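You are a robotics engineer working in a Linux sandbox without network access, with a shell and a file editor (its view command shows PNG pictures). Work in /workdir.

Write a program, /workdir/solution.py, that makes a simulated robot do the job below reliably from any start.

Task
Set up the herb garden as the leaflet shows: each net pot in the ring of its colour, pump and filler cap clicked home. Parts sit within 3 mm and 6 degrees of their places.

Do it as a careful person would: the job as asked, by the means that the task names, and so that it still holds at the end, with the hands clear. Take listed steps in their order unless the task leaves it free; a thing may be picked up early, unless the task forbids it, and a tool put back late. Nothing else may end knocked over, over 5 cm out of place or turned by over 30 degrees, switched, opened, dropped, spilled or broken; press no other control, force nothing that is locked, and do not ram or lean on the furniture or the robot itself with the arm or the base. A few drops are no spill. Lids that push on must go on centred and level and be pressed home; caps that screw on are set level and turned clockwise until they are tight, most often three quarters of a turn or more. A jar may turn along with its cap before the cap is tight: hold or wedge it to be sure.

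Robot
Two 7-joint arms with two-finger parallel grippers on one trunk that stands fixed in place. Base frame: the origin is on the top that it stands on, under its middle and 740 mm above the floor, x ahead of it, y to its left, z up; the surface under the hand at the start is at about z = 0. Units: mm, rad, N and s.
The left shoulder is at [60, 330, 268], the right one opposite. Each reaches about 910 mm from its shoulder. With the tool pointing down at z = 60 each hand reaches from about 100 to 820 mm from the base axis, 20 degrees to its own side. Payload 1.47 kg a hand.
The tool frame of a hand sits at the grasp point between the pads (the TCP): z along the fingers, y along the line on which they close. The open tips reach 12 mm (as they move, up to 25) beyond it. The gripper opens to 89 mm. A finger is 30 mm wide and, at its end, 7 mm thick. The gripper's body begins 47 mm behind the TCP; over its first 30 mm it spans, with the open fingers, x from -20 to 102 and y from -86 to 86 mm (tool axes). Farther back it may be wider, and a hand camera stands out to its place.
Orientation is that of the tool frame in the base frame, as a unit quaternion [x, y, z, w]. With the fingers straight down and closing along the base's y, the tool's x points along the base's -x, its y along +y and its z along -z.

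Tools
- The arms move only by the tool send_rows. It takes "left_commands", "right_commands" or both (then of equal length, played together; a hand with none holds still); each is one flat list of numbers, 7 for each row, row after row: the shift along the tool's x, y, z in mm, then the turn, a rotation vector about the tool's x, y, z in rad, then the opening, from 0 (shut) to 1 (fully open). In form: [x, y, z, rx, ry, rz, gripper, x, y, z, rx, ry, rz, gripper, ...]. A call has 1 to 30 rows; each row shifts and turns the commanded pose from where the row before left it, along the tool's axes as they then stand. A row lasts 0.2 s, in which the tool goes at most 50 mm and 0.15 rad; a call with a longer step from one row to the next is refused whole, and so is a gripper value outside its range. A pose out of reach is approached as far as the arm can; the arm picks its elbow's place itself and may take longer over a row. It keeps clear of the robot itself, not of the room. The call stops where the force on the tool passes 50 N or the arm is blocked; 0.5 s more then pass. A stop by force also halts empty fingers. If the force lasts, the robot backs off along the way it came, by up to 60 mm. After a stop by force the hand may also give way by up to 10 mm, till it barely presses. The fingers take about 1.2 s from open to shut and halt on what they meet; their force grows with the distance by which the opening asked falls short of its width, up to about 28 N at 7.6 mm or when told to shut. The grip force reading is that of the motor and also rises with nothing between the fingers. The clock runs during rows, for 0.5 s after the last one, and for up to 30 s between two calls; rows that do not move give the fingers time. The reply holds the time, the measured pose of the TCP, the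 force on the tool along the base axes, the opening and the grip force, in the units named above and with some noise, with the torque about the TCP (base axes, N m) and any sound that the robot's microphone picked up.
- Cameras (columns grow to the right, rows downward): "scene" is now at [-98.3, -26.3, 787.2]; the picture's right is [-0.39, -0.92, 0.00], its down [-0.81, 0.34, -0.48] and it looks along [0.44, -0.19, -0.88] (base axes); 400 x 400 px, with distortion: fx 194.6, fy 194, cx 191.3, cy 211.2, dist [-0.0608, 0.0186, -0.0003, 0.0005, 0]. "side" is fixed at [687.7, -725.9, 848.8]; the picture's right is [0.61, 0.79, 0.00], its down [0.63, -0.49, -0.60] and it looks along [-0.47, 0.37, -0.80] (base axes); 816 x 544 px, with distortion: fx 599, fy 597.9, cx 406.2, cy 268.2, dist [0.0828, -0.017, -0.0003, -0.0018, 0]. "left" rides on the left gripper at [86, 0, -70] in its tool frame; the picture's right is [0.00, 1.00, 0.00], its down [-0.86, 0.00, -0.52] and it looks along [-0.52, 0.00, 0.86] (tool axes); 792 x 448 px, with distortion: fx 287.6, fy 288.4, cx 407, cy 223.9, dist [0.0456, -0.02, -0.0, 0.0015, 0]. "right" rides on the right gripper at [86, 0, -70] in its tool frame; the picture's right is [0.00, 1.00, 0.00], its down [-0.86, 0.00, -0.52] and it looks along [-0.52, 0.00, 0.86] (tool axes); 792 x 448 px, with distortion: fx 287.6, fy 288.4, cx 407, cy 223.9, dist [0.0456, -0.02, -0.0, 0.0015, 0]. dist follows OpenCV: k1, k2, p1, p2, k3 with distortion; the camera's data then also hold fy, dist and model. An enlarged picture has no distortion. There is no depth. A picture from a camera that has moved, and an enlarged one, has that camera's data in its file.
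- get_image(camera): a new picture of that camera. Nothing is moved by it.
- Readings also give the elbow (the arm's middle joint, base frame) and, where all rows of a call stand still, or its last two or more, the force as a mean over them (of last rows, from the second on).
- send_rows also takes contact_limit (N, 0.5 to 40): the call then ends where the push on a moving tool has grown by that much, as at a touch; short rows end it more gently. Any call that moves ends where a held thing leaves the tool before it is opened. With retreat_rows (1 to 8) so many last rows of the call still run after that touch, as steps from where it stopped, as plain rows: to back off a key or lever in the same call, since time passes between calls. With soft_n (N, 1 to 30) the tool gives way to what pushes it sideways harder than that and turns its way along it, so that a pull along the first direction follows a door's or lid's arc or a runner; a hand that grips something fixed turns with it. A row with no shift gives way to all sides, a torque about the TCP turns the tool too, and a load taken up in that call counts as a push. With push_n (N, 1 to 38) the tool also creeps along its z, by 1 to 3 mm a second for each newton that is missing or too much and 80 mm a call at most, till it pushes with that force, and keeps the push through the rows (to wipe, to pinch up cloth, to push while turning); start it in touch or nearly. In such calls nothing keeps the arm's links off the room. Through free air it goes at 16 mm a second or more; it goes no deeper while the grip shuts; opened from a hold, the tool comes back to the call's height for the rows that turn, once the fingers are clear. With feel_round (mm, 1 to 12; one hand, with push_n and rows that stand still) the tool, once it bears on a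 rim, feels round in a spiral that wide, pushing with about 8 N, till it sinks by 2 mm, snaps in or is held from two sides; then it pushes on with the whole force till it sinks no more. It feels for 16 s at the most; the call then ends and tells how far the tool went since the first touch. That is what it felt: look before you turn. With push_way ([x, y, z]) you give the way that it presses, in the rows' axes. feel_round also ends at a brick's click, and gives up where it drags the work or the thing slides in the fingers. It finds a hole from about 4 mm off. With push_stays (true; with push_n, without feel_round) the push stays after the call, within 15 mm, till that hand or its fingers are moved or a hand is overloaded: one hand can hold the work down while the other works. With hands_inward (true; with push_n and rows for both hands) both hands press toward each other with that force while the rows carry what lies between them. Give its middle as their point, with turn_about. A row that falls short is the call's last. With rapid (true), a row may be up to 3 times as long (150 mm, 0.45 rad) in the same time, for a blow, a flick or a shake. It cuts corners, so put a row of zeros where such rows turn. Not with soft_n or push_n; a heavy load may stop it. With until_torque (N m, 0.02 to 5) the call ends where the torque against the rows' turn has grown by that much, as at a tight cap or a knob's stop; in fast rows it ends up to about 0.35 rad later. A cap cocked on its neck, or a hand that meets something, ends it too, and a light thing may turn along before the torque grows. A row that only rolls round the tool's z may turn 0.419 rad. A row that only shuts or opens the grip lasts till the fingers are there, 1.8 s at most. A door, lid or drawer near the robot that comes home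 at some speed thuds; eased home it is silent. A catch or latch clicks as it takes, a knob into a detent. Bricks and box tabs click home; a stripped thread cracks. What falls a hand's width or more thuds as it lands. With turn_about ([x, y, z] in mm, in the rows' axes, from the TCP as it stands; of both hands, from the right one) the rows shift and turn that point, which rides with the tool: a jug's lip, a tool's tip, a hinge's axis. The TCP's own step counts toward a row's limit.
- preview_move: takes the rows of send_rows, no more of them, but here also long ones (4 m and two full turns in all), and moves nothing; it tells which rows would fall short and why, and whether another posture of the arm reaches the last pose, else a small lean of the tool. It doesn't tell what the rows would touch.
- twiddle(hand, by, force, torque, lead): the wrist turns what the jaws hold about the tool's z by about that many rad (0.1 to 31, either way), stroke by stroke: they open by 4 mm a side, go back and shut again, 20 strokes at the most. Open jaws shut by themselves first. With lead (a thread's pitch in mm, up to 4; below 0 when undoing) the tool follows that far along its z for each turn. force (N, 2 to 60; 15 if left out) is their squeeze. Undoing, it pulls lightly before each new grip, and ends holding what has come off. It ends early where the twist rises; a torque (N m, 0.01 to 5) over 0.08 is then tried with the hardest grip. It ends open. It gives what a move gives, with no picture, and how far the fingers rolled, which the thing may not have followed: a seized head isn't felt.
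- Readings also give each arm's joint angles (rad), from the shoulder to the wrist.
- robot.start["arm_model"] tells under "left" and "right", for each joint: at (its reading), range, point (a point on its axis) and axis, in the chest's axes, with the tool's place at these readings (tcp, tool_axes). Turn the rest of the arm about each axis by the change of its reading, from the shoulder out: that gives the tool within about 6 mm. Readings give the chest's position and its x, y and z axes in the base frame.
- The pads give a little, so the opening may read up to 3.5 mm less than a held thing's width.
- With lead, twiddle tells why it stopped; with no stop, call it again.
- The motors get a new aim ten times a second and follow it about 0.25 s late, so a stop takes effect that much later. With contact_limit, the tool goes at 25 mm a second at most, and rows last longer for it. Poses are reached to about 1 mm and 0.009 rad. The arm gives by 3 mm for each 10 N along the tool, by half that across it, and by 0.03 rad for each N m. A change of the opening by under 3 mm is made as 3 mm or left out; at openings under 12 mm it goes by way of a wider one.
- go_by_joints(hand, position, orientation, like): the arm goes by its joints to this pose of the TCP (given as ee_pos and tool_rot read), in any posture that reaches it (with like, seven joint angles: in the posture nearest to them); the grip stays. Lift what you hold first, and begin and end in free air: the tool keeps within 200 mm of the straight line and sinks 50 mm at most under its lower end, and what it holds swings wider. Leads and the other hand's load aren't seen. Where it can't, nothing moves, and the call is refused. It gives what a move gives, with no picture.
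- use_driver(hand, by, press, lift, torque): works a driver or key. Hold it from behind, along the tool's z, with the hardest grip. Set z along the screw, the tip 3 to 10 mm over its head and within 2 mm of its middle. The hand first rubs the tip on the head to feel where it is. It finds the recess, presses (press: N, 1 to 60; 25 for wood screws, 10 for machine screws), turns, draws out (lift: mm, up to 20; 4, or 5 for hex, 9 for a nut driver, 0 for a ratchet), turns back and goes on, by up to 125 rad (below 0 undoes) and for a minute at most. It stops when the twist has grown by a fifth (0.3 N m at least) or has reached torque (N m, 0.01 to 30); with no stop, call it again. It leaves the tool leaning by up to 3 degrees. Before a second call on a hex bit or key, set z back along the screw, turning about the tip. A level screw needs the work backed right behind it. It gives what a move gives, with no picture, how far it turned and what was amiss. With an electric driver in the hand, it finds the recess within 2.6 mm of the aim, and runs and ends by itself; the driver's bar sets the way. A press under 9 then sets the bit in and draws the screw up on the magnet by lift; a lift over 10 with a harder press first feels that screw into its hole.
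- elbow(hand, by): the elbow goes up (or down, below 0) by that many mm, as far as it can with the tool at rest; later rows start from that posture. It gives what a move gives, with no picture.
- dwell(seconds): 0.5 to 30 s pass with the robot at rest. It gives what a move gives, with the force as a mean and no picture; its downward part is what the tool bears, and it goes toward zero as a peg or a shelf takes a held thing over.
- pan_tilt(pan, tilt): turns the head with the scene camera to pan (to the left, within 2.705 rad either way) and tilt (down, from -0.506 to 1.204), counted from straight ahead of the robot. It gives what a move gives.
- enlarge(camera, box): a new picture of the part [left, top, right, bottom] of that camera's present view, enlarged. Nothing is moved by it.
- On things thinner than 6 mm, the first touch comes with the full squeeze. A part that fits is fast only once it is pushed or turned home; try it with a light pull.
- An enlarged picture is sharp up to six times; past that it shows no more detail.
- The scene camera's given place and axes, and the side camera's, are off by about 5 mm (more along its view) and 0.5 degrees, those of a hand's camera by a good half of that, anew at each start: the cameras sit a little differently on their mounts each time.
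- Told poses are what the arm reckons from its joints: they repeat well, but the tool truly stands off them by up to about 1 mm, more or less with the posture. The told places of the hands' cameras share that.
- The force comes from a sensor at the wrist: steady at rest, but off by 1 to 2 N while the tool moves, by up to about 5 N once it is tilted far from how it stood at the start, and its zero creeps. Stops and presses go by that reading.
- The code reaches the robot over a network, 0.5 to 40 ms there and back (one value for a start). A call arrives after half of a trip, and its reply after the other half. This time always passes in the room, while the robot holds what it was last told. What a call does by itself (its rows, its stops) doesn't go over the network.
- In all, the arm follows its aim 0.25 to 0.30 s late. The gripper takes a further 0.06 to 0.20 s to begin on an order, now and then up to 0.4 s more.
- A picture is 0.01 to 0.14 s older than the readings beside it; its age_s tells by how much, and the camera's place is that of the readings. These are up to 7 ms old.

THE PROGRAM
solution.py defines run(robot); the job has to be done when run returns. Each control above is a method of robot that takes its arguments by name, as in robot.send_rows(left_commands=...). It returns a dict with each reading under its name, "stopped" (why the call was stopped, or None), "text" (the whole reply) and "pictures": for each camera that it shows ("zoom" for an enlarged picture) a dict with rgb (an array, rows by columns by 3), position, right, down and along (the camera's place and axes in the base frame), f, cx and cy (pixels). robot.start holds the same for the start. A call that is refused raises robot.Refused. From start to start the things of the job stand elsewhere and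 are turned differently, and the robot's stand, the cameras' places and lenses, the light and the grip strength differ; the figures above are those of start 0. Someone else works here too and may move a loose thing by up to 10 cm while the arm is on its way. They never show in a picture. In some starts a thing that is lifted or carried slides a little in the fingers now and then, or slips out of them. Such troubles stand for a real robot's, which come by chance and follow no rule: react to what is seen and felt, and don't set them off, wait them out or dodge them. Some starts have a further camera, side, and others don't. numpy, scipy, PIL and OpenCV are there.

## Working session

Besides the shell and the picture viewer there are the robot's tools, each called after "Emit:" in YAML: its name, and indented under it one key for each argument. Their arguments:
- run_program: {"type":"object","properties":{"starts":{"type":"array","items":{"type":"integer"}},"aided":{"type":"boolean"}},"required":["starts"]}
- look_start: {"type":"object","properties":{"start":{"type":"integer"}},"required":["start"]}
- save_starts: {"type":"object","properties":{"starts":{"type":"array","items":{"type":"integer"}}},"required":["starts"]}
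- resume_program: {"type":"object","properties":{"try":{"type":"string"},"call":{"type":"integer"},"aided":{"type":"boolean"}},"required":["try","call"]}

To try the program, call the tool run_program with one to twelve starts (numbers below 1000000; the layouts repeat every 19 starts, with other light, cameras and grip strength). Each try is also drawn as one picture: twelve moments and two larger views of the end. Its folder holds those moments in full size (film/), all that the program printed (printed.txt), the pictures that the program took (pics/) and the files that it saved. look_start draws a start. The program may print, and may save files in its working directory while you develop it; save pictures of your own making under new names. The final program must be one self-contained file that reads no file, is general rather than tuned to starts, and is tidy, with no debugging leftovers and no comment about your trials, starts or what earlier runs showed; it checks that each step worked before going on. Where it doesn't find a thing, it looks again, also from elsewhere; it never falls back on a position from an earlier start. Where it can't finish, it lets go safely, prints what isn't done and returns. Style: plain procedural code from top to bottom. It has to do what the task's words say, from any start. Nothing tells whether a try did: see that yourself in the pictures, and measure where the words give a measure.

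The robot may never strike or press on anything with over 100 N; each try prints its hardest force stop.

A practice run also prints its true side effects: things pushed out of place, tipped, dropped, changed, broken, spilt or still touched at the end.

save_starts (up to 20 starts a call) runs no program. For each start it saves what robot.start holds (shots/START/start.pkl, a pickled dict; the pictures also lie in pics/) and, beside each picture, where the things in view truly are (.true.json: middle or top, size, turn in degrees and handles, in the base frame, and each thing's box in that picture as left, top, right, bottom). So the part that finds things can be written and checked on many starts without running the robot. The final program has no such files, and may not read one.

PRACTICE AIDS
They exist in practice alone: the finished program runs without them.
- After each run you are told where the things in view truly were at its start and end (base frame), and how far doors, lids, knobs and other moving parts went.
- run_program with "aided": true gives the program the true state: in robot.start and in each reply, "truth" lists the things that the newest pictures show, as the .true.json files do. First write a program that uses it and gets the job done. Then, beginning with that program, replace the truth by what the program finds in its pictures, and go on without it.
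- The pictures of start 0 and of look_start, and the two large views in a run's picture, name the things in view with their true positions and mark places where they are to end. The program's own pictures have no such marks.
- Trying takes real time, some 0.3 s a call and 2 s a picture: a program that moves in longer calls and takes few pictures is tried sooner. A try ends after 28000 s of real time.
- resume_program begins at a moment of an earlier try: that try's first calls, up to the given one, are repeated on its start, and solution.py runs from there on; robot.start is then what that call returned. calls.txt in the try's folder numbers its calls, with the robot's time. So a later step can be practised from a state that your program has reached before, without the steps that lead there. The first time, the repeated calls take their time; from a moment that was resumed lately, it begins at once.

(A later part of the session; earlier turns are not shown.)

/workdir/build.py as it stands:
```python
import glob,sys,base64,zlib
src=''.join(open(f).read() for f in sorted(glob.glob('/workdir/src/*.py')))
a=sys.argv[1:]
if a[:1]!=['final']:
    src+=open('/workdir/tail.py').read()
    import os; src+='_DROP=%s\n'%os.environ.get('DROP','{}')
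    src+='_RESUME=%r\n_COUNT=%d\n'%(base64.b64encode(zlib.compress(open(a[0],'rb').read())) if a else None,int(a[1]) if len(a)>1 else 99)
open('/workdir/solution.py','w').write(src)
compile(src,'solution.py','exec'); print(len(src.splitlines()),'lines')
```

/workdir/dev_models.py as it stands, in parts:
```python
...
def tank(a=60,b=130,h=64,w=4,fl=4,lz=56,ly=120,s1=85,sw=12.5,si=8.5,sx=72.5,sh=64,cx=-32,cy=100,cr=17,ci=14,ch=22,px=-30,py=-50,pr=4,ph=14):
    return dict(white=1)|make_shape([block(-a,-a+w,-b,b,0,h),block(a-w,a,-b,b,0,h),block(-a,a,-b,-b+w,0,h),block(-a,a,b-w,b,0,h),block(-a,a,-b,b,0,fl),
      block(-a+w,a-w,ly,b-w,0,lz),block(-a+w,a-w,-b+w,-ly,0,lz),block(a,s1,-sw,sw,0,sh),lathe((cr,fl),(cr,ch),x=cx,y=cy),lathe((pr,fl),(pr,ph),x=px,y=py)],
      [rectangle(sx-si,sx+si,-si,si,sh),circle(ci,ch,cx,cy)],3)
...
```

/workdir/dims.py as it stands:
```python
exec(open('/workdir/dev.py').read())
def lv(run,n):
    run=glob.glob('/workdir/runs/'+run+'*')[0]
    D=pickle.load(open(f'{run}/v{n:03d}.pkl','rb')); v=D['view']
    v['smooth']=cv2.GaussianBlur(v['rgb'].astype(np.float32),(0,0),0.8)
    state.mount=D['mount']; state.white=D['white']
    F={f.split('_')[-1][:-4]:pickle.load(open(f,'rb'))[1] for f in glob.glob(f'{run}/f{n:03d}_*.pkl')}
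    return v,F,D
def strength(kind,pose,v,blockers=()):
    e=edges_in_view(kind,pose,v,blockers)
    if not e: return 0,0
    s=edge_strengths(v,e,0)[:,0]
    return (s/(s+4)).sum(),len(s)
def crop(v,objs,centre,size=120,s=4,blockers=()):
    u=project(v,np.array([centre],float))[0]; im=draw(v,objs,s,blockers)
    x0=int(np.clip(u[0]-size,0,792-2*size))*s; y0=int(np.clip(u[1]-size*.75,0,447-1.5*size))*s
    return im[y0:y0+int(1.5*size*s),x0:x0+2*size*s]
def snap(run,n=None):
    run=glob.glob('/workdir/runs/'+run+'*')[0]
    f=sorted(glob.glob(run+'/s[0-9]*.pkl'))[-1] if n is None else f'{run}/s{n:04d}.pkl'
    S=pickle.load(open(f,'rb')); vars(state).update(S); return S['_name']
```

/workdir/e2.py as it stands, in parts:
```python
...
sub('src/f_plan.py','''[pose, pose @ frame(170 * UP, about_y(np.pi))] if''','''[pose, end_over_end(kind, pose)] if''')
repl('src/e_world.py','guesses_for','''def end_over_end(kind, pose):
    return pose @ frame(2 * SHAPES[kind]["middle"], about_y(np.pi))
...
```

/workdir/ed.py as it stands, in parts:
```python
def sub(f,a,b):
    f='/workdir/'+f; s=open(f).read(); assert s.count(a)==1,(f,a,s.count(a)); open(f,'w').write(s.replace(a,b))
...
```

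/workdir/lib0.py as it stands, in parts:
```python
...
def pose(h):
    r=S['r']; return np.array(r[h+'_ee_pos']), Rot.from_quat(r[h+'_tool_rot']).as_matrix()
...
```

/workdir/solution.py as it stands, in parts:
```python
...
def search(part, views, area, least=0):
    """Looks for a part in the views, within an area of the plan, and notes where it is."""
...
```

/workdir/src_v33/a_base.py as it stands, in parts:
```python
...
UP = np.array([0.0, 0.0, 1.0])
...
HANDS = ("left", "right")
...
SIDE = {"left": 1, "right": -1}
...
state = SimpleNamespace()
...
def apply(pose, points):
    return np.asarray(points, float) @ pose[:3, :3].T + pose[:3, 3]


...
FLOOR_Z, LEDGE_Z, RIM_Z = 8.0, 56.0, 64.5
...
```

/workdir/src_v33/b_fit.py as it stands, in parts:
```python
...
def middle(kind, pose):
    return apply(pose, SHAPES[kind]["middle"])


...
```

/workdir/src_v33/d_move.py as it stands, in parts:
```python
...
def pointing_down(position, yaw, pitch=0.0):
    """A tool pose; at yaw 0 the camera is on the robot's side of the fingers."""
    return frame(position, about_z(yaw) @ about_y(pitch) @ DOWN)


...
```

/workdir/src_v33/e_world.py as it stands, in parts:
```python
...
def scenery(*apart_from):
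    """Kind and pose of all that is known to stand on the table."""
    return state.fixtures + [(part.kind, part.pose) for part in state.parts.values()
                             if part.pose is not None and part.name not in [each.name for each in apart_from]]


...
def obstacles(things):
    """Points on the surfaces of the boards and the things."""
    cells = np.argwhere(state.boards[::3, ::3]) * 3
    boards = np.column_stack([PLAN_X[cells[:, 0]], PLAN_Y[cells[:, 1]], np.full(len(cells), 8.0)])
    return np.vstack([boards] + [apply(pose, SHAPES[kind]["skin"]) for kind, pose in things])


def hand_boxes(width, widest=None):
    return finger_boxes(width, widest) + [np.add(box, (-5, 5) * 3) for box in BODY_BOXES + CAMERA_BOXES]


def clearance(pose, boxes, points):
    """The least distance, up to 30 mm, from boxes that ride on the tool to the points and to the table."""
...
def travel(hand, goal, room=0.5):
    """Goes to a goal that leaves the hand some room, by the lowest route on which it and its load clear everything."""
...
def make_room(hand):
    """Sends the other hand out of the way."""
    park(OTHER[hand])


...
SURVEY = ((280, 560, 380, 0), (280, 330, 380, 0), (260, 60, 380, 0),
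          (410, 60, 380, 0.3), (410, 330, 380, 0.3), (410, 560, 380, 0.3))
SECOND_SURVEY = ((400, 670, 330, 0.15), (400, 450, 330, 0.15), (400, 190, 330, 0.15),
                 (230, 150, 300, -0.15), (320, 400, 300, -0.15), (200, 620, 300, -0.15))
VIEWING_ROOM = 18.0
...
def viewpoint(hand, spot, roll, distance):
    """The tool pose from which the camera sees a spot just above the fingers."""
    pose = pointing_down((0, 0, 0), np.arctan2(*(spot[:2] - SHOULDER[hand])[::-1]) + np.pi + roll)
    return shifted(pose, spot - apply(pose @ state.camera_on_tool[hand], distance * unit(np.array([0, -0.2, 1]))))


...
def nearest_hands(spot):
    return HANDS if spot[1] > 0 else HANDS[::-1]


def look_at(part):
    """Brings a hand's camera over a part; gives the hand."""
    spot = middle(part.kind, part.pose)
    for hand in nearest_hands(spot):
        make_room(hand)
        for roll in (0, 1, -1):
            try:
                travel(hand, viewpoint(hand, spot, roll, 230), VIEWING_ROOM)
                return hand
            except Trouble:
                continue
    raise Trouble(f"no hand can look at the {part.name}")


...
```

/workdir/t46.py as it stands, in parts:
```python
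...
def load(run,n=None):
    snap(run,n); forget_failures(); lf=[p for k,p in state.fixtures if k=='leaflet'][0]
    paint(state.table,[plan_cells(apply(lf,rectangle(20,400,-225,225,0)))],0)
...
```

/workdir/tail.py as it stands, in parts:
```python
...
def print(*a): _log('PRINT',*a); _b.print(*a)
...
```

```bash
cd /workdir && cp -r src src_v33 && python build.py final && awk 'length>120{print FILENAME": "FNR}' solution.py; python -m pyflakes solution.py 2>&1 | head; python - <<'E'
import ast,re,collections
s=open('/workdir/solution.py').read(); t=ast.parse(s)
names=[n.name for n in t.body if isinstance(n,(ast.FunctionDef,ast.ClassDef))]+[x.id for n in t.body if isinstance(n,ast.Assign) for g in n.targets for x in ast.walk(g) if isinstance(x,ast.Name)]
print([n for n in names if len(re.findall(r'\b'+n+r'\b',s))<2])
print([l for l in s.split('\n') if re.search(r'open\(|pickle|truth|start \d|trial|debug',l)])
E
cat src/b_fit.py | sed -n 1,52p; sed -n '100,215p' src/b_fit.py
```

```text
1852 lines
python3.13: No module named pyflakes
['run']
['    """Searches the whole spread, by random trials that narrow down, for the pose whose edges match best."""', '        trials = best[chance.integers(len(best), size=1200)] + width * chance.normal(size=(1200, 6))', '        columns = np.clip(np.rint(trials @ rates.T).astype(int) + count, 0, 2 * count)', '        best = trials[np.argsort(0.002 * (trials ** 2).sum(1) - scores)[:15]]']


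# ---------------------------------------------------------------- fitting shapes to pictures

def camera_pose(picture):
    axes = np.stack([picture["right"], picture["down"], picture["along"]], 1)
    return frame(picture["position"], Rotation.from_matrix(axes).as_matrix())


def make_view(hand, picture):
    """An enlarged (undistorted) picture with all that is needed to measure in it.

    The camera is placed by the tool's reading, so that pictures and moves share one frame.
    """
    tool = tool_pose(hand)
    told = frame(apply(tool, state.camera_on_tool[hand][:3, 3]), camera_pose(picture)[:3, :3])
    own = [block(*np.add(box, (-1, 1) * 3)) for box in finger_boxes(jaw_width(hand)) + BODY_BOXES[:1]]
    return {"hand": hand, "told": told, "tool": tool, "own": [hull_planes(box) for box in own],
            "fingers": [apply(tool, box) for box in own],
            "f": picture["f"], "centre": np.array([picture["cx"], picture["cy"]]), "rgb": picture["rgb"],
            "smooth": cv2.GaussianBlur(picture["rgb"].astype(np.float32), (0, 0), 0.8)}


def camera(view):
    return view["told"] @ state.mount[view["hand"]]


def project(view, points):
    local = apply(inverse(camera(view)), points)
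    return view["centre"] + view["f"] * local[..., :2] / np.maximum(local[..., 2:], 1)


def in_sight(view, points, blockers=()):
    """Which points are in the picture and neither behind the hand nor behind a blocker (kind, pose)."""
    pixels = project(view, points)
    result = (pixels > 3).all(1) & (pixels < np.array(view["rgb"].shape[1::-1]) - 4).all(1)
    eye = camera(view)[:3, 3]
    for hulls, pose in [(view["own"], view["tool"])] + [(SHAPES[kind]["hulls"], pose) for kind, pose in blockers]:
        if result.any():
            back = inverse(pose)
            result[result] = ~hidden(hulls, apply(back, eye), apply(back, points[result]))
    return result


def in_the_way(kind, pose, views, things):
    """Those of the things (kind, pose) that may hide some of a part in the views."""
    centre, radius = middle(kind, pose), SHAPES[kind]["radius"]
    sight = np.vstack([np.linspace(centre, camera(view)[:3, 3], 20) for view in views])
    return [(other, at) for other, at in things
            if np.linalg.norm(sight - middle(other, at), axis=1).min() < radius + SHAPES[other]["radius"] + 10]



def doubt(shift, turn, shift_axes=np.eye(3), turn_axes=np.eye(3)):
    """How far a pose may be off (one standard deviation): shifts along and turns about the given axes."""
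    return block_diag(shift_axes[:3, :3] * shift, turn_axes[:3, :3] * turn)


def middle(kind, pose):
    return apply(pose, SHAPES[kind]["middle"])


def nudged(kind, pose, twist):
    """The pose shifted by twist[:3] and turned by twist[3:] about the part's middle."""
    axes = rot(twist[3:]) @ pose[:3, :3]
    return frame(middle(kind, pose) + twist[:3] - axes @ SHAPES[kind]["middle"], axes)


def twist_rates(edges, about):
    return np.hstack([edges["rate"], np.cross(edges["points"] - about, edges["rate"])])


def rough_fit(kind, pose, views, spread, blockers=()):
    """Searches the whole spread, by random trials that narrow down, for the pose whose edges match best."""
    count, rates, tables = 24, [], []
    for view in views:
        edges = edges_in_view(kind, pose, view, blockers)
        if edges:
            rate = twist_rates(edges, middle(kind, pose)) @ spread
            step = max(0.6, 3 * np.percentile(np.linalg.norm(rate, axis=1), 90) / count)
            strength = edge_strengths(view, edges, count, step)
            rates.append(rate / step)
            tables.append(strength / (strength + 5 * max(1, step)))
    if not rates:
        return pose
    every = slice(None, None, 1 + sum(map(len, rates)) // 500)
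    rates, table = np.vstack(rates)[every], np.vstack(tables)[every].astype(np.float32)
    best, chance = np.zeros((1, 6)), np.random.default_rng(0)
    for blur, width in ((2.0, 1.0), (1.3, 0.4), (0.8, 0.15), (0.5, 0.06)):
        trials = best[chance.integers(len(best), size=1200)] + width * chance.normal(size=(1200, 6))
        columns = np.clip(np.rint(trials @ rates.T).astype(int) + count, 0, 2 * count)
        scores = cv2.GaussianBlur(table, (13, 1), blur)[np.arange(len(rates)), columns].mean(1)
        best = trials[np.argsort(0.002 * (trials ** 2).sum(1) - scores)[:15]]
    return nudged(kind, pose, spread @ best[0])


def edge_weights(edges, offset, sure, count):
    """Robust weights; all the samples of one view together count as about twenty independent ones."""
    noise = max(0.35, 0.08 * edges["scale"])
    return sure / (1 + (3 * offset / count) ** 2) ** 2 * min(1, 20 / len(sure)) / noise ** 2


def fit(kind, guess, views, spread, blockers=(), rough=1):
    """The pose, within about the spread of the guess, at which the part's edges lie on those in the views."""
    pose = guess
    for k in range(rough):
        pose = rough_fit(kind, pose, views, spread * 0.4 ** k, blockers)
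    off = np.linalg.pinv(spread) @ np.r_[middle(kind, pose) - middle(kind, guess), rotvec(pose @ inverse(guess))]
    for count in (5, 4, 3, 3):
        matrix, vector = np.eye(6), -off
        for view in views:
            edges = edges_in_view(kind, pose, view, blockers)
            if edges:
                offset, sure = edge_offsets(view, edges, count)
                rates = twist_rates(edges, middle(kind, pose)) @ spread
                weighted = rates.T * edge_weights(edges, offset, sure, count)
                matrix, vector = matrix + weighted @ rates, vector + weighted @ offset
        off = off + np.linalg.solve(matrix, vector)
        pose = nudged(kind, guess, spread @ off)
    return pose


def edge_support(kind, pose, views, blockers=()):
    """The share of the part's visible edges that the views confirm; each view may be a little off as a whole."""
    votes, total = 0, 10
    for view in views:
        edges = edges_in_view(kind, pose, view, blockers)
        if edges:
            slack = max(1.0, 0.35 * edges["scale"])
            offset, sure = edge_offsets(view, edges, int(2 * slack) + 2)
            shifts = grid(*[np.linspace(-1.2, 1.2, 7) * slack] * 2)[:, :2]
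            votes += ((np.abs(offset - shifts @ edges["normals"].T) < 0.8 * slack) @ np.minimum(1, 2 * sure)).max()
            total += len(offset)
    return votes / total


def calibrate(hand, tank, views):
    """Works out how a hand's camera truly sits on its mount, from views of the tank from all sides."""
    limits = np.r_[3, 3, 5, 0.006, 0.006, 0.006, 20, 20, 0.1]
    marks = rectangle(-60, 60, -100, 100, RIM_Z)
    singles = [fit("tank", tank, [view], doubt((4, 4, 5), (0.002, 0.002, 0.012)), rough=2) for view in views]
    targets = [project(view, apply(single, marks)) for view, single in zip(views, singles)]

    def use(unknowns):
        state.mount[hand] = frame(unknowns[:3], rot(unknowns[3:6]))
        return nudged("tank", tank, np.r_[unknowns[6:8], 0, 0, 0, unknowns[8]])

    def mark_misses(unknowns):
        points = apply(use(unknowns), marks)
        return np.r_[np.ravel([project(view, points) for view in views]) - np.ravel(targets), unknowns / limits]

    def edge_misses(unknowns, matches):
        pose = use(unknowns)
        return np.concatenate([weights * ((project(view, apply(pose, points)) - pixels) * normals).sum(1)
                               for view, points, pixels, normals, weights in matches] + [unknowns / limits])

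    unknowns = least_squares(mark_misses, np.zeros(9), loss="cauchy", x_scale=limits).x
    for count in (4, 3, 3):
        pose, matches = use(unknowns), []
        for view in views:
            edges = edges_in_view("tank", pose, view)
            if edges:
                offset, sure = edge_offsets(view, edges, count)
                matches.append((view, apply(inverse(pose), edges["points"]),
                                edges["pixels"] + offset[:, None] * edges["normals"], edges["normals"],
                                np.sqrt(edge_weights(edges, offset, sure, count))))
        unknowns = least_squares(edge_misses, unknowns, x_scale=limits, args=(matches,)).x
    return use(unknowns)
```

```bash
cd /workdir && python - <<'E'
from ed import sub,repl
import re
p='src/b_fit.py'; s=open(p).read(); s=s.replace('by random trials that','by random draws that').replace('trials','draws'); open(p,'w').write(s)
sub('src/e_world.py','''    for hand in nearest_hands(spot):
        make_room(hand)
        for roll in (0, 1, -1):
            try:
                travel(hand, viewpoint(hand, spot, roll, 230), VIEWING_ROOM)''','''    for distance, hand in product((230, 330), nearest_hands(spot)):
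        make_room(hand)
        for roll in (0, 1, -1):
            try:
                travel(hand, viewpoint(hand, spot, roll, distance), VIEWING_ROOM)''')
E
python build.py; cat > t49.py <<'E'
exec(open('dims.py').read())
def room(goal,w,things):
    return clearance(goal,hand_boxes(w),obstacles([e for e in things if e[0] not in('column','pole')]))
for R in sorted(glob.glob('runs/039*')+glob.glob('runs/042*')):
    S=sorted(glob.glob(R+'/s[0-9]*.pkl')); snap(R[5:],int(S[0][-8:-4])); tank=state.parts['tank']
    things=[e for e in scenery() if e[0] in('tank','post','leaflet')]; b=state.boards; state.boards=0*b
    st=[(roll, d) for k, roll in enumerate((-2.3, -0.8, 0.8, 2.3)) for d in (410, 190)[::(-1) ** k]]
    cal=[[int(r) for r in [room(viewpoint(h,apply(tank.pose,RIM_Z*UP),*s),88.8,things) for s in st] if r<18] for h in HANDS]
    sur=[int(r) for r in [room(pointing_down((x,SIDE[h]*y,z),np.pi,p),88.8,scenery()) for h in HANDS for x,y,z,p in SURVEY+SECOND_SURVEY] if r<18]
    snap(R[5:]); out=[]
    for n in ('float','dome 1','dome 2','dome 3','dome 4'):
        p=state.parts[n]
        if p.pose is None: continue
        sp=middle(p.kind,p.pose); h=nearest_hands(sp)[0]; th=[e for e in scenery() if e[0]!='lamp' and (n!='float' or e[0] in('tank','leaflet','float'))]
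        out.append([int(room(viewpoint(h,sp,r,230),24,th)) for r in(0,1,-1)])
    print(R[5:],tank.pose[:2,3].round(),cal,sur,out)
E
python t49.py
```

```text
1966 lines
039_start38 [ 307. -179.] [[], []] [] [[30, 30, 30], [30, 30, 30], [30, 27, 30], [30, 30, 30], [30, 30, 30]]
039_start39 [307. 120.] [[], []] [] [[30, 30, 30], [30, 30, 30], [30, 30, 30], [30, 30, 26], [30, 30, 30]]
039_start40 [307. 120.] [[], []] [] [[30, 30, 30], [30, 30, 30], [30, 30, 30], [30, 30, 26], [30, 30, 30]]
039_start41 [257. 170.] [[], []] [] [[30, 30, 30], [30, 30, 30], [30, 30, 30], [30, 30, 25], [30, 30, 30]]
039_start42 [306. -80.] [[], []] [] [[30, 30, 30], [30, 30, 30], [30, 25, 30], [30, 30, 30], [30, 30, 30]]
039_start43 [257. 170.] [[], []] [] [[30, 30, 30], [30, 30, 30], [30, 30, 30], [30, 30, 25], [30, 30, 30]]
039_start44 [308. -80.] [[], []] [] [[30, 30, 30], [30, 30, 30], [30, 25, 30], [30, 30, 30], [30, 30, 30]]
039_start45 [ 308. -180.] [[], []] [] [[30, 30, 30], [30, 30, 30], [30, 29, 30], [30, 30, 30], [30, 30, 30]]
039_start46 [ 307. -181.] [[], []] [] [[30, 30, 30], [30, 30, 30], [30, 29, 30], [30, 30, 30], [30, 30, 30]]
039_start47 [ 307. -180.] [[], []] [] [[30, 30, 30], [30, 30, 30], [30, 29, 30], [30, 30, 30], [30, 30, 30]]
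042_start41 [257. 170.] [[], []] [] [[30, 30, 30], [30, 30, 30], [30, 30, 30], [30, 30, 26], [30, 30, 30]]
042_start42 [306. -80.] [[], []] [] [[30, 30, 30], [30, 30, 30], [30, 26, 30], [30, 30, 30], [30, 30, 30]]
042_start43 [257. 170.] [[], []] [] [[30, 30, 30], [30, 30, 30], [30, 30, 30], [30, 30, 26], [30, 30, 30]]
042_start48 [257. 170.] [[], []] [] [[30, 30, 30], [30, 30, 30], [30, 30, 30], [30, 30, 26], [30, 30, 30]]
042_start55 [256. 170.] [[], []] [] [[30, 30, 30], [30, 30, 30], [30, 30, 30], [30, 30, 30], [30, 30, 30]]
042_start56 [307.  70.] [[], []] [] [[30, 30, 30], [30, 30, 30], [30, 30, 30], [30, 30, 27], [30, 30, 30]]
```

```bash
cd /workdir && cat > t50.py <<'E'
exec(open('dims.py').read())
for R in sorted(glob.glob('runs/039*')+glob.glob('runs/042*')):
    snap(R[5:]); out=[]; prev={h:88.8 for h in HANDS}
    for f in sorted(glob.glob(R+'/v[0-9]*.pkl'))[28:]:
        D=pickle.load(open(f,'rb')); v=D['view']; held=D['held']
        th=[e for e in D['scenery'] if e[0] not in('column','pole') and not(held and e[0]==held[0])]
        w=sorted([D['width'],D['width'] if held else prev[v['hand']]]); prev[v['hand']]=D['width']
        c=clearance(v['tool'],hand_boxes(*w),obstacles(th))
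        if c<6: out.append((f[-7:-4],held and held[0],round(c,1)))
    print(R[5:],out,flush=True)
E
timeout 570 python t50.py
```

```text
039_start38 []
039_start39 []
039_start40 []
039_start41 []
039_start42 [('035', 'pump', np.float64(5.8))]
039_start43 []
039_start44 []
039_start45 [('035', 'pump', np.float64(5.3))]
039_start46 []
039_start47 []
042_start41 []
042_start42 []
042_start43 []
042_start48 [('136', None, np.float64(0.0))]
042_start55 []
042_start56 []
```

```bash
cd /workdir && rm -rf src_v33 && cp -r src src_v33 && python build.py final && cp solution.py final_v2.py && awk 'length>120{print FILENAME": "FNR}' solution.py; tail -5 solution.py
```

```text
1852 lines
            park(hand)
        except Trouble as trouble:
            print(trouble)
    undone = [part.name for part in state.parts.values() if not part.done and part.kind != "tank"]
    print("Not done: " + ", ".join(undone) if undone else "The herb garden is set up.")
```

Emit:
run_program:
  starts: [58,59,60,61,62,63,64,65,66,67]

```text
start 58: the program ran to its end; ended at 761 s after 559 calls; force stops 0; side effects: none; picture: runs/048_start58/film.png
truly, at the start (base frame, mm): red level float middle [442.0, -137.0, 43.0], turned 35.0 degrees; planting deck middle [236.0, 464.0, 32.0], turned -99.0 degrees; green net pot middle [258.0, -246.0, 30.0], turned 89.0 degrees; seed plug middle [395.0, -76.0, 35.0], turned -90.0 degrees; clear dome middle [320.0, -76.0, 26.0], turned -90.0 degrees; purple net pot middle [244.0, -94.0, 30.0], turned 11.0 degrees; seed plug middle [395.0, -152.0, 35.0], turned -90.0 degrees; clear dome middle [320.0, -152.0, 26.0], turned -90.0 degrees; yellow net pot middle [240.0, -304.0, 30.0], turned -90.0 degrees; seed plug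 middle [460.0, -278.0, 35.0], turned 149.0 degrees; clear dome middle [320.0, -228.0, 26.0], turned -90.0 degrees; orange net pot middle [181.0, 3.0, 22.0], turned 146.0 degrees; seed plug middle [473.0, -381.0, 13.0], turned 179.0 degrees; clear dome middle [350.0, -305.0, 26.0], turned -5.0 degrees; lamp post middle [413.0, 337.0, 93.0], turned -99.0 degrees; grow lamp middle [440.0, 483.0, 19.0], turned 17.0 degrees
truly, at the end (base frame, mm): red level float middle [275.0, 219.0, 43.0], turned 105.0 degrees; planting deck middle [307.0, 120.0, 68.0], turned -90.0 degrees; green net pot middle [325.0, 204.0, 49.0], turned 74.0 degrees; seed plug middle [325.0, 91.0, 57.0], turned -59.0 degrees; clear dome middle [325.0, 204.0, 79.0], turned -94.0 degrees; purple net pot middle [325.0, 149.0, 49.0], turned 65.0 degrees; seed plug middle [325.0, 148.0, 57.0], turned -58.0 degrees; clear dome middle [325.0, 92.0, 79.0], turned -54.0 degrees; yellow net pot middle [325.0, 92.0, 49.0], turned -8.0 degrees; seed plug middle [325.0, 203.0, 57.0], turned -152.0 degrees; clear dome middle [325.0, 148.0, 79.0], turned -62.0 degrees; orange net pot middle [325.0, 36.0, 49.0], turned -166.0 degrees; seed plug middle [326.0, 37.0, 57.0], turned 12.0 degrees; clear dome middle [325.0, 36.0, 79.0], turned 49.0 degrees; lamp post middle [378.0, 120.0, 105.0], turned -90.0 degrees; grow lamp middle [345.0, 120.0, 184.0], turned -90.0 degrees
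no hand can get at the lamp
The herb garden is set up.

start 59: the program ran to its end; ended at 789 s after 589 calls; force stops 0; side effects: none; picture: runs/048_start59/film.png
truly, at the start (base frame, mm): red level float middle [418.0, -135.0, 43.0], turned 0.0 degrees; planting deck middle [234.0, 410.0, 32.0], turned -84.0 degrees; green net pot middle [169.0, -262.0, 22.0], turned 121.0 degrees; seed plug middle [395.0, -76.0, 35.0], turned -90.0 degrees; clear dome middle [320.0, -76.0, 26.0], turned -90.0 degrees; purple net pot middle [230.0, -58.0, 30.0], turned 76.0 degrees; seed plug middle [422.0, -191.0, 35.0], turned -72.0 degrees; clear dome middle [320.0, -152.0, 26.0], turned -90.0 degrees; yellow net pot middle [240.0, -304.0, 30.0], turned -90.0 degrees; seed plug middle [420.0, -242.0, 35.0], turned -87.0 degrees; clear dome middle [320.0, -228.0, 26.0], turned -90.0 degrees; orange net pot middle [149.0, -105.0, 22.0], turned -132.0 degrees; seed plug middle [366.0, -308.0, 35.0], turned -92.0 degrees; clear dome middle [484.0, -340.0, 23.0], turned -127.0 degrees; lamp post middle [438.0, 329.0, 93.0], turned -84.0 degrees; grow lamp middle [426.0, 436.0, 19.0], turned -22.0 degrees
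truly, at the end (base frame, mm): red level float middle [275.0, 219.0, 43.0], turned 65.0 degrees; planting deck middle [307.0, 121.0, 68.0], turned -90.0 degrees; green net pot middle [325.0, 204.0, 49.0], turned 71.0 degrees; seed plug middle [326.0, 92.0, 57.0], turned -58.0 degrees; clear dome middle [325.0, 92.0, 79.0], turned -81.0 degrees; purple net pot middle [326.0, 148.0, 49.0], turned 60.0 degrees; seed plug middle [325.0, 147.0, 57.0], turned -24.0 degrees; clear dome middle [325.0, 204.0, 79.0], turned -72.0 degrees; yellow net pot middle [325.0, 93.0, 49.0], turned -102.0 degrees; seed plug middle [325.0, 204.0, 57.0], turned -85.0 degrees; clear dome middle [325.0, 149.0, 79.0], turned -47.0 degrees; orange net pot middle [325.0, 36.0, 49.0], turned -143.0 degrees; seed plug middle [325.0, 36.0, 57.0], turned -45.0 degrees; clear dome middle [325.0, 36.0, 79.0], turned -9.0 degrees; lamp post middle [379.0, 120.0, 105.0], turned -90.0 degrees; grow lamp middle [346.0, 120.0, 184.0], turned -90.0 degrees
the pump is not where it was
the fingers did not close on the green pot
the green pot is not where it was
the right hand did not arrive (out of reach)
the right hand did not arrive (out of reach)
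The herb garden is set up.

start 60: the program ran to its end; ended at 742 s after 580 calls; force stops 0; side effects: none; picture: runs/048_start60/film.png
truly, at the start (base frame, mm): red level float middle [385.0, -71.0, 43.0], turned -100.0 degrees; planting deck middle [201.0, 459.0, 32.0], turned -82.0 degrees; green net pot middle [190.0, -178.0, 30.0], turned -90.0 degrees; seed plug middle [353.0, 3.0, 35.0], turned 53.0 degrees; clear dome middle [246.0, -20.0, 26.0], turned -157.0 degrees; purple net pot middle [159.0, 112.0, 22.0], turned 3.0 degrees; seed plug middle [322.0, -128.0, 35.0], turned -90.0 degrees; clear dome middle [270.0, -102.0, 26.0], turned -90.0 degrees; yellow net pot middle [23.0, -235.0, 22.0], turned -37.0 degrees; seed plug middle [345.0, -178.0, 35.0], turned -90.0 degrees; clear dome middle [270.0, -178.0, 26.0], turned -90.0 degrees; orange net pot middle [75.0, -76.0, 22.0], turned 100.0 degrees; seed plug middle [257.0, -276.0, 35.0], turned 45.0 degrees; clear dome middle [423.0, -261.0, 26.0], turned 173.0 degrees; lamp post middle [408.0, 386.0, 93.0], turned -82.0 degrees; grow lamp middle [380.0, 552.0, 19.0], turned 38.0 degrees
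truly, at the end (base frame, mm): red level float middle [225.0, 269.0, 43.0], turned -44.0 degrees; planting deck middle [258.0, 171.0, 68.0], turned -90.0 degrees; green net pot middle [275.0, 255.0, 49.0], turned -59.0 degrees; seed plug middle [276.0, 86.0, 57.0], turned 80.0 degrees; clear dome middle [276.0, 198.0, 79.0], turned -145.0 degrees; purple net pot middle [276.0, 198.0, 49.0], turned -70.0 degrees; seed plug middle [276.0, 197.0, 57.0], turned -97.0 degrees; clear dome middle [276.0, 86.0, 79.0], turned -81.0 degrees; yellow net pot middle [276.0, 143.0, 49.0], turned -157.0 degrees; seed plug middle [276.0, 142.0, 57.0], turned -36.0 degrees; clear dome middle [275.0, 254.0, 79.0], turned -84.0 degrees; orange net pot middle [276.0, 87.0, 49.0], turned 85.0 degrees; seed plug middle [276.0, 254.0, 57.0], turned 87.0 degrees; clear dome middle [275.0, 143.0, 79.0], turned -131.0 degrees; lamp post middle [329.0, 170.0, 105.0], turned -90.0 degrees; grow lamp middle [295.0, 170.0, 184.0], turned -90.0 degrees
the float cannot be put in from this grip
The herb garden is set up.

start 61: the program ran to its end; ended at 819 s after 593 calls; force stops 0; side effects: none; picture: runs/048_start61/film.png
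truly, at the start (base frame, mm): red level float middle [428.0, -474.0, 43.0], turned -75.0 degrees; planting deck middle [247.0, 254.0, 32.0], turned -101.0 degrees; green net pot middle [238.0, -447.0, 30.0], turned -113.0 degrees; seed plug middle [418.0, -211.0, 13.0], turned 180.0 degrees; clear dome middle [314.0, -250.0, 26.0], turned -177.0 degrees; purple net pot middle [240.0, -276.0, 30.0], turned -90.0 degrees; seed plug middle [478.0, -284.0, 35.0], turned -81.0 degrees; clear dome middle [320.0, -352.0, 26.0], turned -90.0 degrees; yellow net pot middle [136.0, -491.0, 22.0], turned 170.0 degrees; seed plug middle [397.0, -399.0, 35.0], turned 124.0 degrees; clear dome middle [327.0, -422.0, 26.0], turned 8.0 degrees; orange net pot middle [166.0, -207.0, 22.0], turned -133.0 degrees; seed plug middle [429.0, -526.0, 35.0], turned -146.0 degrees; clear dome middle [322.0, -520.0, 26.0], turned 56.0 degrees; lamp post middle [419.0, 118.0, 93.0], turned -101.0 degrees; grow lamp middle [383.0, 227.0, 28.0], turned -101.0 degrees
truly, at the end (base frame, mm): red level float middle [276.0, 21.0, 43.0], turned -75.0 degrees; planting deck middle [308.0, -80.0, 68.0], turned -90.0 degrees; green net pot middle [327.0, 5.0, 49.0], turned -47.0 degrees; seed plug middle [326.0, 5.0, 57.0], turned -171.0 degrees; clear dome middle [325.0, -108.0, 79.0], turned 171.0 degrees; purple net pot middle [326.0, -52.0, 49.0], turned -30.0 degrees; seed plug middle [326.0, -108.0, 57.0], turned -12.0 degrees; clear dome middle [325.0, -52.0, 79.0], turned 16.0 degrees; yellow net pot middle [326.0, -108.0, 49.0], turned -77.0 degrees; seed plug middle [326.0, -51.0, 57.0], turned 180.0 degrees; clear dome middle [326.0, 4.0, 79.0], turned 112.0 degrees; orange net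 pot middle [326.0, -164.0, 49.0], turned -161.0 degrees; seed plug middle [326.0, -163.0, 57.0], turned -79.0 degrees; clear dome middle [326.0, -164.0, 79.0], turned 162.0 degrees; lamp post middle [379.0, -80.0, 105.0], turned -180.0 degrees; grow lamp middle [345.0, -80.0, 184.0], turned -90.0 degrees
the right hand did not arrive (stopped in row 1 (right hand): the force on the tool changed by as much as was asked; the commanded pose now lies on the row's line, as far along as the tool got)
the dome 2 is not where it was
The herb garden is set up.

start 62: the program ran to its end; ended at 734 s after 573 calls; force stops 0; side effects: none; picture: runs/048_start62/film.png
truly, at the start (base frame, mm): red level float middle [400.0, -115.0, 43.0], turned 58.0 degrees; planting deck middle [217.0, 454.0, 32.0], turned -88.0 degrees; green net pot middle [190.0, -178.0, 30.0], turned -90.0 degrees; seed plug middle [345.0, -26.0, 35.0], turned -90.0 degrees; clear dome middle [270.0, -26.0, 26.0], turned -90.0 degrees; purple net pot middle [155.0, 61.0, 17.0], turned 29.0 degrees; seed plug middle [357.0, -77.0, 35.0], turned 93.0 degrees; clear dome middle [270.0, -102.0, 26.0], turned -90.0 degrees; yellow net pot middle [70.0, -216.0, 22.0], turned 134.0 degrees; seed plug middle [330.0, -156.0, 35.0], turned -143.0 degrees; clear dome middle [270.0, -178.0, 26.0], turned -90.0 degrees; orange net pot middle [174.0, -56.0, 30.0], turned 48.0 degrees; seed plug middle [415.0, -240.0, 35.0], turned 65.0 degrees; clear dome middle [218.0, -263.0, 26.0], turned -64.0 degrees; lamp post middle [415.0, 361.0, 93.0], turned -88.0 degrees; grow lamp middle [355.0, 459.0, 28.0], turned -88.0 degrees
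truly, at the end (base frame, mm): red level float middle [225.0, 270.0, 43.0], turned 97.0 degrees; planting deck middle [258.0, 171.0, 68.0], turned -90.0 degrees; green net pot middle [276.0, 255.0, 49.0], turned -63.0 degrees; seed plug middle [275.0, 87.0, 57.0], turned -60.0 degrees; clear dome middle [276.0, 143.0, 79.0], turned -85.0 degrees; purple net pot middle [276.0, 199.0, 49.0], turned 118.0 degrees; seed plug middle [277.0, 142.0, 57.0], turned 73.0 degrees; clear dome middle [276.0, 199.0, 79.0], turned -94.0 degrees; yellow net pot middle [276.0, 143.0, 49.0], turned 150.0 degrees; seed plug middle [276.0, 254.0, 57.0], turned -104.0 degrees; clear dome middle [276.0, 254.0, 79.0], turned -67.0 degrees; orange net pot middle [276.0, 87.0, 49.0], turned 23.0 degrees; seed plug middle [276.0, 200.0, 57.0], turned 120.0 degrees; clear dome middle [276.0, 87.0, 79.0], turned -19.0 degrees; lamp post middle [329.0, 170.0, 105.0], turned -90.0 degrees; grow lamp middle [295.0, 170.0, 184.0], turned -90.0 degrees
The herb garden is set up.

start 63: the program ran to its end; ended at 766 s after 593 calls; force stops 0; side effects: none; picture: runs/048_start63/film.png
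truly, at the start (base frame, mm): red level float middle [480.0, -467.0, 43.0], turned -170.0 degrees; planting deck middle [254.0, 247.0, 32.0], turned -101.0 degrees; green net pot middle [126.0, -459.0, 22.0], turned -56.0 degrees; seed plug middle [395.0, -276.0, 35.0], turned -90.0 degrees; clear dome middle [451.0, -346.0, 26.0], turned 6.0 degrees; purple net pot middle [214.0, -273.0, 30.0], turned 125.0 degrees; seed plug middle [395.0, -352.0, 35.0], turned -90.0 degrees; clear dome middle [320.0, -352.0, 26.0], turned -90.0 degrees; yellow net pot middle [240.0, -504.0, 30.0], turned -90.0 degrees; seed plug middle [416.0, -454.0, 35.0], turned 75.0 degrees; clear dome middle [351.0, -428.0, 26.0], turned -34.0 degrees; orange net pot middle [160.0, -189.0, 22.0], turned -48.0 degrees; seed plug middle [351.0, -516.0, 35.0], turned -129.0 degrees; clear dome middle [490.0, -545.0, 23.0], turned 2.0 degrees; lamp post middle [427.0, 112.0, 93.0], turned -101.0 degrees; grow lamp middle [458.0, 202.0, 19.0], turned -16.0 degrees
truly, at the end (base frame, mm): red level float middle [275.0, 20.0, 43.0], turned -150.0 degrees; planting deck middle [308.0, -79.0, 68.0], turned -90.0 degrees; green net pot middle [326.0, 5.0, 49.0], turned 61.0 degrees; seed plug middle [327.0, -164.0, 57.0], turned -74.0 degrees; clear dome middle [325.0, 5.0, 79.0], turned 61.0 degrees; purple net pot middle [326.0, -51.0, 49.0], turned -167.0 degrees; seed plug middle [325.0, -108.0, 57.0], turned -55.0 degrees; clear dome middle [325.0, -51.0, 79.0], turned -20.0 degrees; yellow net pot middle [325.0, -108.0, 49.0], turned 39.0 degrees; seed plug middle [326.0, -52.0, 57.0], turned 134.0 degrees; clear dome middle [325.0, -108.0, 79.0], turned 46.0 degrees; orange net pot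 middle [326.0, -164.0, 49.0], turned -58.0 degrees; seed plug middle [326.0, 4.0, 57.0], turned -50.0 degrees; clear dome middle [327.0, -163.0, 79.0], turned 112.0 degrees; lamp post middle [379.0, -80.0, 105.0], turned -180.0 degrees; grow lamp middle [346.0, -80.0, 184.0], turned -90.0 degrees
the pump is not where it was
The herb garden is set up.

start 64: the program ran to its end; ended at 909 s after 655 calls; force stops 0; side effects: none; picture: runs/048_start64/film.png
truly, at the start (base frame, mm): red level float middle [465.0, -452.0, 43.0], turned -90.0 degrees; planting deck middle [275.0, 125.0, 32.0], turned -90.0 degrees; green net pot middle [240.0, -528.0, 30.0], turned -90.0 degrees; seed plug middle [395.0, -376.0, 35.0], turned -90.0 degrees; clear dome middle [311.0, -357.0, 26.0], turned 134.0 degrees; purple net pot middle [167.0, -367.0, 17.0], turned -105.0 degrees; seed plug middle [382.0, -423.0, 35.0], turned -66.0 degrees; clear dome middle [320.0, -452.0, 26.0], turned -90.0 degrees; yellow net pot middle [79.0, -572.0, 22.0], turned -164.0 degrees; seed plug middle [426.0, -511.0, 35.0], turned -115.0 degrees; clear dome middle [320.0, -528.0, 26.0], turned -90.0 degrees; orange net pot middle [45.0, -434.0, 22.0], turned -30.0 degrees; seed plug middle [432.0, -587.0, 35.0], turned -70.0 degrees; clear dome middle [320.0, -604.0, 26.0], turned -90.0 degrees; lamp post middle [470.0, 25.0, 93.0], turned -90.0 degrees; grow lamp middle [413.0, 125.0, 28.0], turned -90.0 degrees
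truly, at the end (base frame, mm): red level float middle [275.0, -80.0, 43.0], turned -71.0 degrees; planting deck middle [308.0, -179.0, 68.0], turned -90.0 degrees; green net pot middle [326.0, -96.0, 49.0], turned -60.0 degrees; seed plug middle [325.0, -207.0, 57.0], turned -55.0 degrees; clear dome middle [325.0, -263.0, 79.0], turned -99.0 degrees; purple net pot middle [326.0, -151.0, 49.0], turned 25.0 degrees; seed plug middle [325.0, -95.0, 57.0], turned -84.0 degrees; clear dome middle [326.0, -151.0, 79.0], turned 3.0 degrees; yellow net pot middle [326.0, -207.0, 49.0], turned -25.0 degrees; seed plug middle [326.0, -263.0, 57.0], turned -76.0 degrees; clear dome middle [325.0, -207.0, 79.0], turned 21.0 degrees; orange net pot middle [326.0, -263.0, 49.0], turned 136.0 degrees; seed plug middle [326.0, -152.0, 57.0], turned 163.0 degrees; clear dome middle [326.0, -96.0, 79.0], turned 13.0 degrees; lamp post middle [379.0, -180.0, 105.0], turned 180.0 degrees; grow lamp middle [345.0, -180.0, 184.0], turned -90.0 degrees
the fingers did not close on the plug 2
the plug 2 is not where it was
the dome 1 has slipped out
The herb garden is set up.

start 65: the program ran to its end; ended at 721 s after 563 calls; force stops 0; side effects: none; picture: runs/048_start65/film.png
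truly, at the start (base frame, mm): red level float middle [494.0, -480.0, 43.0], turned -74.0 degrees; planting deck middle [240.0, 155.0, 32.0], turned -99.0 degrees; green net pot middle [240.0, -546.0, 30.0], turned -21.0 degrees; seed plug middle [404.0, -409.0, 35.0], turned -176.0 degrees; clear dome middle [320.0, -376.0, 26.0], turned -90.0 degrees; purple net pot middle [240.0, -376.0, 30.0], turned -90.0 degrees; seed plug middle [395.0, -452.0, 35.0], turned -90.0 degrees; clear dome middle [320.0, -452.0, 26.0], turned -90.0 degrees; yellow net pot middle [80.0, -601.0, 22.0], turned -151.0 degrees; seed plug middle [395.0, -528.0, 35.0], turned -90.0 degrees; clear dome middle [320.0, -528.0, 26.0], turned -90.0 degrees; orange net pot middle [152.0, -458.0, 22.0], turned 63.0 degrees; seed plug middle [496.0, -613.0, 35.0], turned 166.0 degrees; clear dome middle [322.0, -614.0, 26.0], turned 96.0 degrees; lamp post middle [417.0, 26.0, 93.0], turned -99.0 degrees; grow lamp middle [502.0, 200.0, 14.0], turned -125.0 degrees
truly, at the end (base frame, mm): red level float middle [275.0, -81.0, 43.0], turned -53.0 degrees; planting deck middle [307.0, -180.0, 68.0], turned -90.0 degrees; green net pot middle [325.0, -96.0, 49.0], turned 45.0 degrees; seed plug middle [324.0, -208.0, 57.0], turned -146.0 degrees; clear dome middle [326.0, -96.0, 79.0], turned 19.0 degrees; purple net pot middle [325.0, -152.0, 49.0], turned -32.0 degrees; seed plug middle [324.0, -152.0, 57.0], turned 34.0 degrees; clear dome middle [325.0, -208.0, 79.0], turned -3.0 degrees; yellow net pot middle [325.0, -208.0, 49.0], turned -15.0 degrees; seed plug middle [325.0, -96.0, 57.0], turned -20.0 degrees; clear dome middle [325.0, -152.0, 79.0], turned 14.0 degrees; orange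 net pot middle [325.0, -264.0, 49.0], turned 76.0 degrees; seed plug middle [324.0, -264.0, 57.0], turned -150.0 degrees; clear dome middle [325.0, -265.0, 79.0], turned -150.0 degrees; lamp post middle [378.0, -181.0, 105.0], turned -180.0 degrees; grow lamp middle [345.0, -181.0, 184.0], turned -90.0 degrees
the lamp cannot be put in from this grip
The herb garden is set up.

start 66: the program ran to its end; ended at 790 s after 612 calls; force stops 0; side effects: none; picture: runs/048_start66/film.png
truly, at the start (base frame, mm): red level float middle [423.0, -427.0, 43.0], turned -33.0 degrees; planting deck middle [248.0, 162.0, 32.0], turned -102.0 degrees; green net pot middle [121.0, -545.0, 22.0], turned 128.0 degrees; seed plug middle [456.0, -515.0, 35.0], turned -25.0 degrees; clear dome middle [320.0, -376.0, 26.0], turned -90.0 degrees; purple net pot middle [202.0, -302.0, 22.0], turned -45.0 degrees; seed plug middle [466.0, -577.0, 35.0], turned 38.0 degrees; clear dome middle [320.0, -452.0, 26.0], turned -90.0 degrees; yellow net pot middle [240.0, -604.0, 30.0], turned -90.0 degrees; seed plug middle [395.0, -528.0, 35.0], turned -90.0 degrees; clear dome middle [329.0, -533.0, 26.0], turned 171.0 degrees; orange net pot middle [172.0, -466.0, 22.0], turned -171.0 degrees; seed plug middle [395.0, -604.0, 35.0], turned -90.0 degrees; clear dome middle [320.0, -604.0, 26.0], turned -90.0 degrees; lamp post middle [417.0, 23.0, 93.0], turned -102.0 degrees; grow lamp middle [438.0, 192.0, 28.0], turned -70.0 degrees
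truly, at the end (base frame, mm): red level float middle [276.0, -81.0, 43.0], turned -18.0 degrees; planting deck middle [308.0, -180.0, 68.0], turned -90.0 degrees; green net pot middle [326.0, -96.0, 49.0], turned -165.0 degrees; seed plug middle [325.0, -264.0, 57.0], turned 15.0 degrees; clear dome middle [325.0, -209.0, 79.0], turned 27.0 degrees; purple net pot middle [326.0, -152.0, 49.0], turned 41.0 degrees; seed plug middle [326.0, -96.0, 57.0], turned 141.0 degrees; clear dome middle [325.0, -264.0, 79.0], turned 6.0 degrees; yellow net pot middle [325.0, -208.0, 49.0], turned -8.0 degrees; seed plug middle [325.0, -208.0, 57.0], turned -11.0 degrees; clear dome middle [325.0, -153.0, 79.0], turned -91.0 degrees; orange net pot middle [326.0, -265.0, 49.0], turned -170.0 degrees; seed plug middle [325.0, -153.0, 57.0], turned -20.0 degrees; clear dome middle [326.0, -96.0, 79.0], turned 25.0 degrees; lamp post middle [379.0, -180.0, 105.0], turned -180.0 degrees; grow lamp middle [346.0, -179.0, 184.0], turned -90.0 degrees
the fingers did not close on the green pot
the green pot is not where it was
the plug 3 has slipped out
The herb garden is set up.

start 67: the program ran to its end; ended at 765 s after 567 calls; force stops 0; side effects: none; picture: runs/048_start67/film.png
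truly, at the start (base frame, mm): red level float middle [322.0, -67.0, 43.0], turned 170.0 degrees; planting deck middle [198.0, 514.0, 32.0], turned -97.0 degrees; green net pot middle [89.0, -183.0, 22.0], turned 69.0 degrees; seed plug middle [345.0, -26.0, 35.0], turned -90.0 degrees; clear dome middle [270.0, -26.0, 26.0], turned -90.0 degrees; purple net pot middle [180.0, -46.0, 30.0], turned 90.0 degrees; seed plug middle [429.0, -163.0, 35.0], turned -65.0 degrees; clear dome middle [270.0, -102.0, 26.0], turned -90.0 degrees; yellow net pot middle [190.0, -254.0, 30.0], turned -90.0 degrees; seed plug middle [327.0, -154.0, 35.0], turned 69.0 degrees; clear dome middle [270.0, -178.0, 26.0], turned -90.0 degrees; orange net pot middle [135.0, 52.0, 22.0], turned -68.0 degrees; seed plug middle [417.0, -273.0, 35.0], turned -48.0 degrees; clear dome middle [291.0, -282.0, 26.0], turned 78.0 degrees; lamp post middle [379.0, 389.0, 93.0], turned -97.0 degrees; grow lamp middle [407.0, 552.0, 28.0], turned -108.0 degrees
truly, at the end (base frame, mm): red level float middle [226.0, 270.0, 43.0], turned -82.0 degrees; planting deck middle [257.0, 170.0, 68.0], turned -90.0 degrees; green net pot middle [275.0, 254.0, 49.0], turned -32.0 degrees; seed plug middle [275.0, 85.0, 57.0], turned -54.0 degrees; clear dome middle [275.0, 142.0, 79.0], turned -95.0 degrees; purple net pot middle [275.0, 198.0, 49.0], turned 111.0 degrees; seed plug middle [275.0, 254.0, 57.0], turned -26.0 degrees; clear dome middle [275.0, 198.0, 79.0], turned -80.0 degrees; yellow net pot middle [275.0, 142.0, 49.0], turned -89.0 degrees; seed plug middle [275.0, 142.0, 57.0], turned 98.0 degrees; clear dome middle [274.0, 254.0, 79.0], turned -69.0 degrees; orange net pot middle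 [275.0, 86.0, 49.0], turned -24.0 degrees; seed plug middle [276.0, 198.0, 57.0], turned 3.0 degrees; clear dome middle [275.0, 86.0, 79.0], turned 137.0 degrees; lamp post middle [329.0, 170.0, 105.0], turned -90.0 degrees; grow lamp middle [295.0, 170.0, 184.0], turned -90.0 degrees
the lamp is not where it was
The herb garden is set up.
```

```bash
cd /workdir; cat chk.py; python chk.py 048 58:307,120 59:307,120 60:257,170 61:307,-80 62:257,170 63:307,-80 64:307,-180 65:307,-180 66:307,-180 67:257,170; cmp solution.py final_v2.py && echo same
```

```text
# chk.py RUN start:tankx,tanky ... -> pump and cap crops
import sys,json,glob,numpy as np,cv2
def crop(f,p,r,size=200):
    c=json.load(open(f)); im=cv2.imread(f[:-4]+'png'); d=np.array(p)-c['position']
    z=d@c['along']
    if z<50: return None,z
    u,v=c['cx']+c['f']*(d@c['right'])/z,c['cy']+c['f']*(d@c['down'])/z; h=c['f']*r/z
    if not(h*.5<u<im.shape[1]-h*.5 and h*.5<v<im.shape[0]-h*.5): return None,z
    M=np.array([[size/2/h,0,size/2-u*size/2/h],[0,size/2/h,size/2-v*size/2/h]])
    return cv2.warpAffine(im,M,(size,size),flags=cv2.INTER_CUBIC),z
cols=[]
for a in sys.argv[2:]:
    s,t=a.split(':'); t=np.array([*map(float,t.split(',')),0])
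    F=sorted(glob.glob(f'runs/{sys.argv[1]}_start{s}/pics/*zoom.json'))
    pump=cap=None
    for f in F[28:]:
        im,z=crop(f,t+(-32,-50,28),42); fl,_=crop(f,t+(-32,100,28),14,40)
        if im is not None and fl is not None and ((fl[...,2]>1.8*fl[...,1].astype(float))&(fl[...,2]>60)).mean()>.22: pump=(im,f)
    for f in F[-22:]:
        im,z=crop(f,t+(-33,-100,66),30)
        if im is not None:
            b=((im[...,0]>1.4*im[...,2].astype(float))&(im[...,0]>70)).mean()
            if b>.08 and (cap is None or z<cap[2]+60): cap=(im,f,z)
    col=[]
    for x in(pump,cap):
        im=np.zeros((200,200,3),np.uint8) if x is None else x[0].copy()
        cv2.putText(im,f"{s} {x and x[1][-13:-10]}",(3,16),0,.55,(255,0,255),2); col.append(im)
    cols.append(np.vstack(col))
while len(cols)%5: cols.append(0*cols[0])
cv2.imwrite('pics/a.png',np.vstack([np.hstack(cols[k:k+5]) for k in range(0,len(cols),5)]))
same
```

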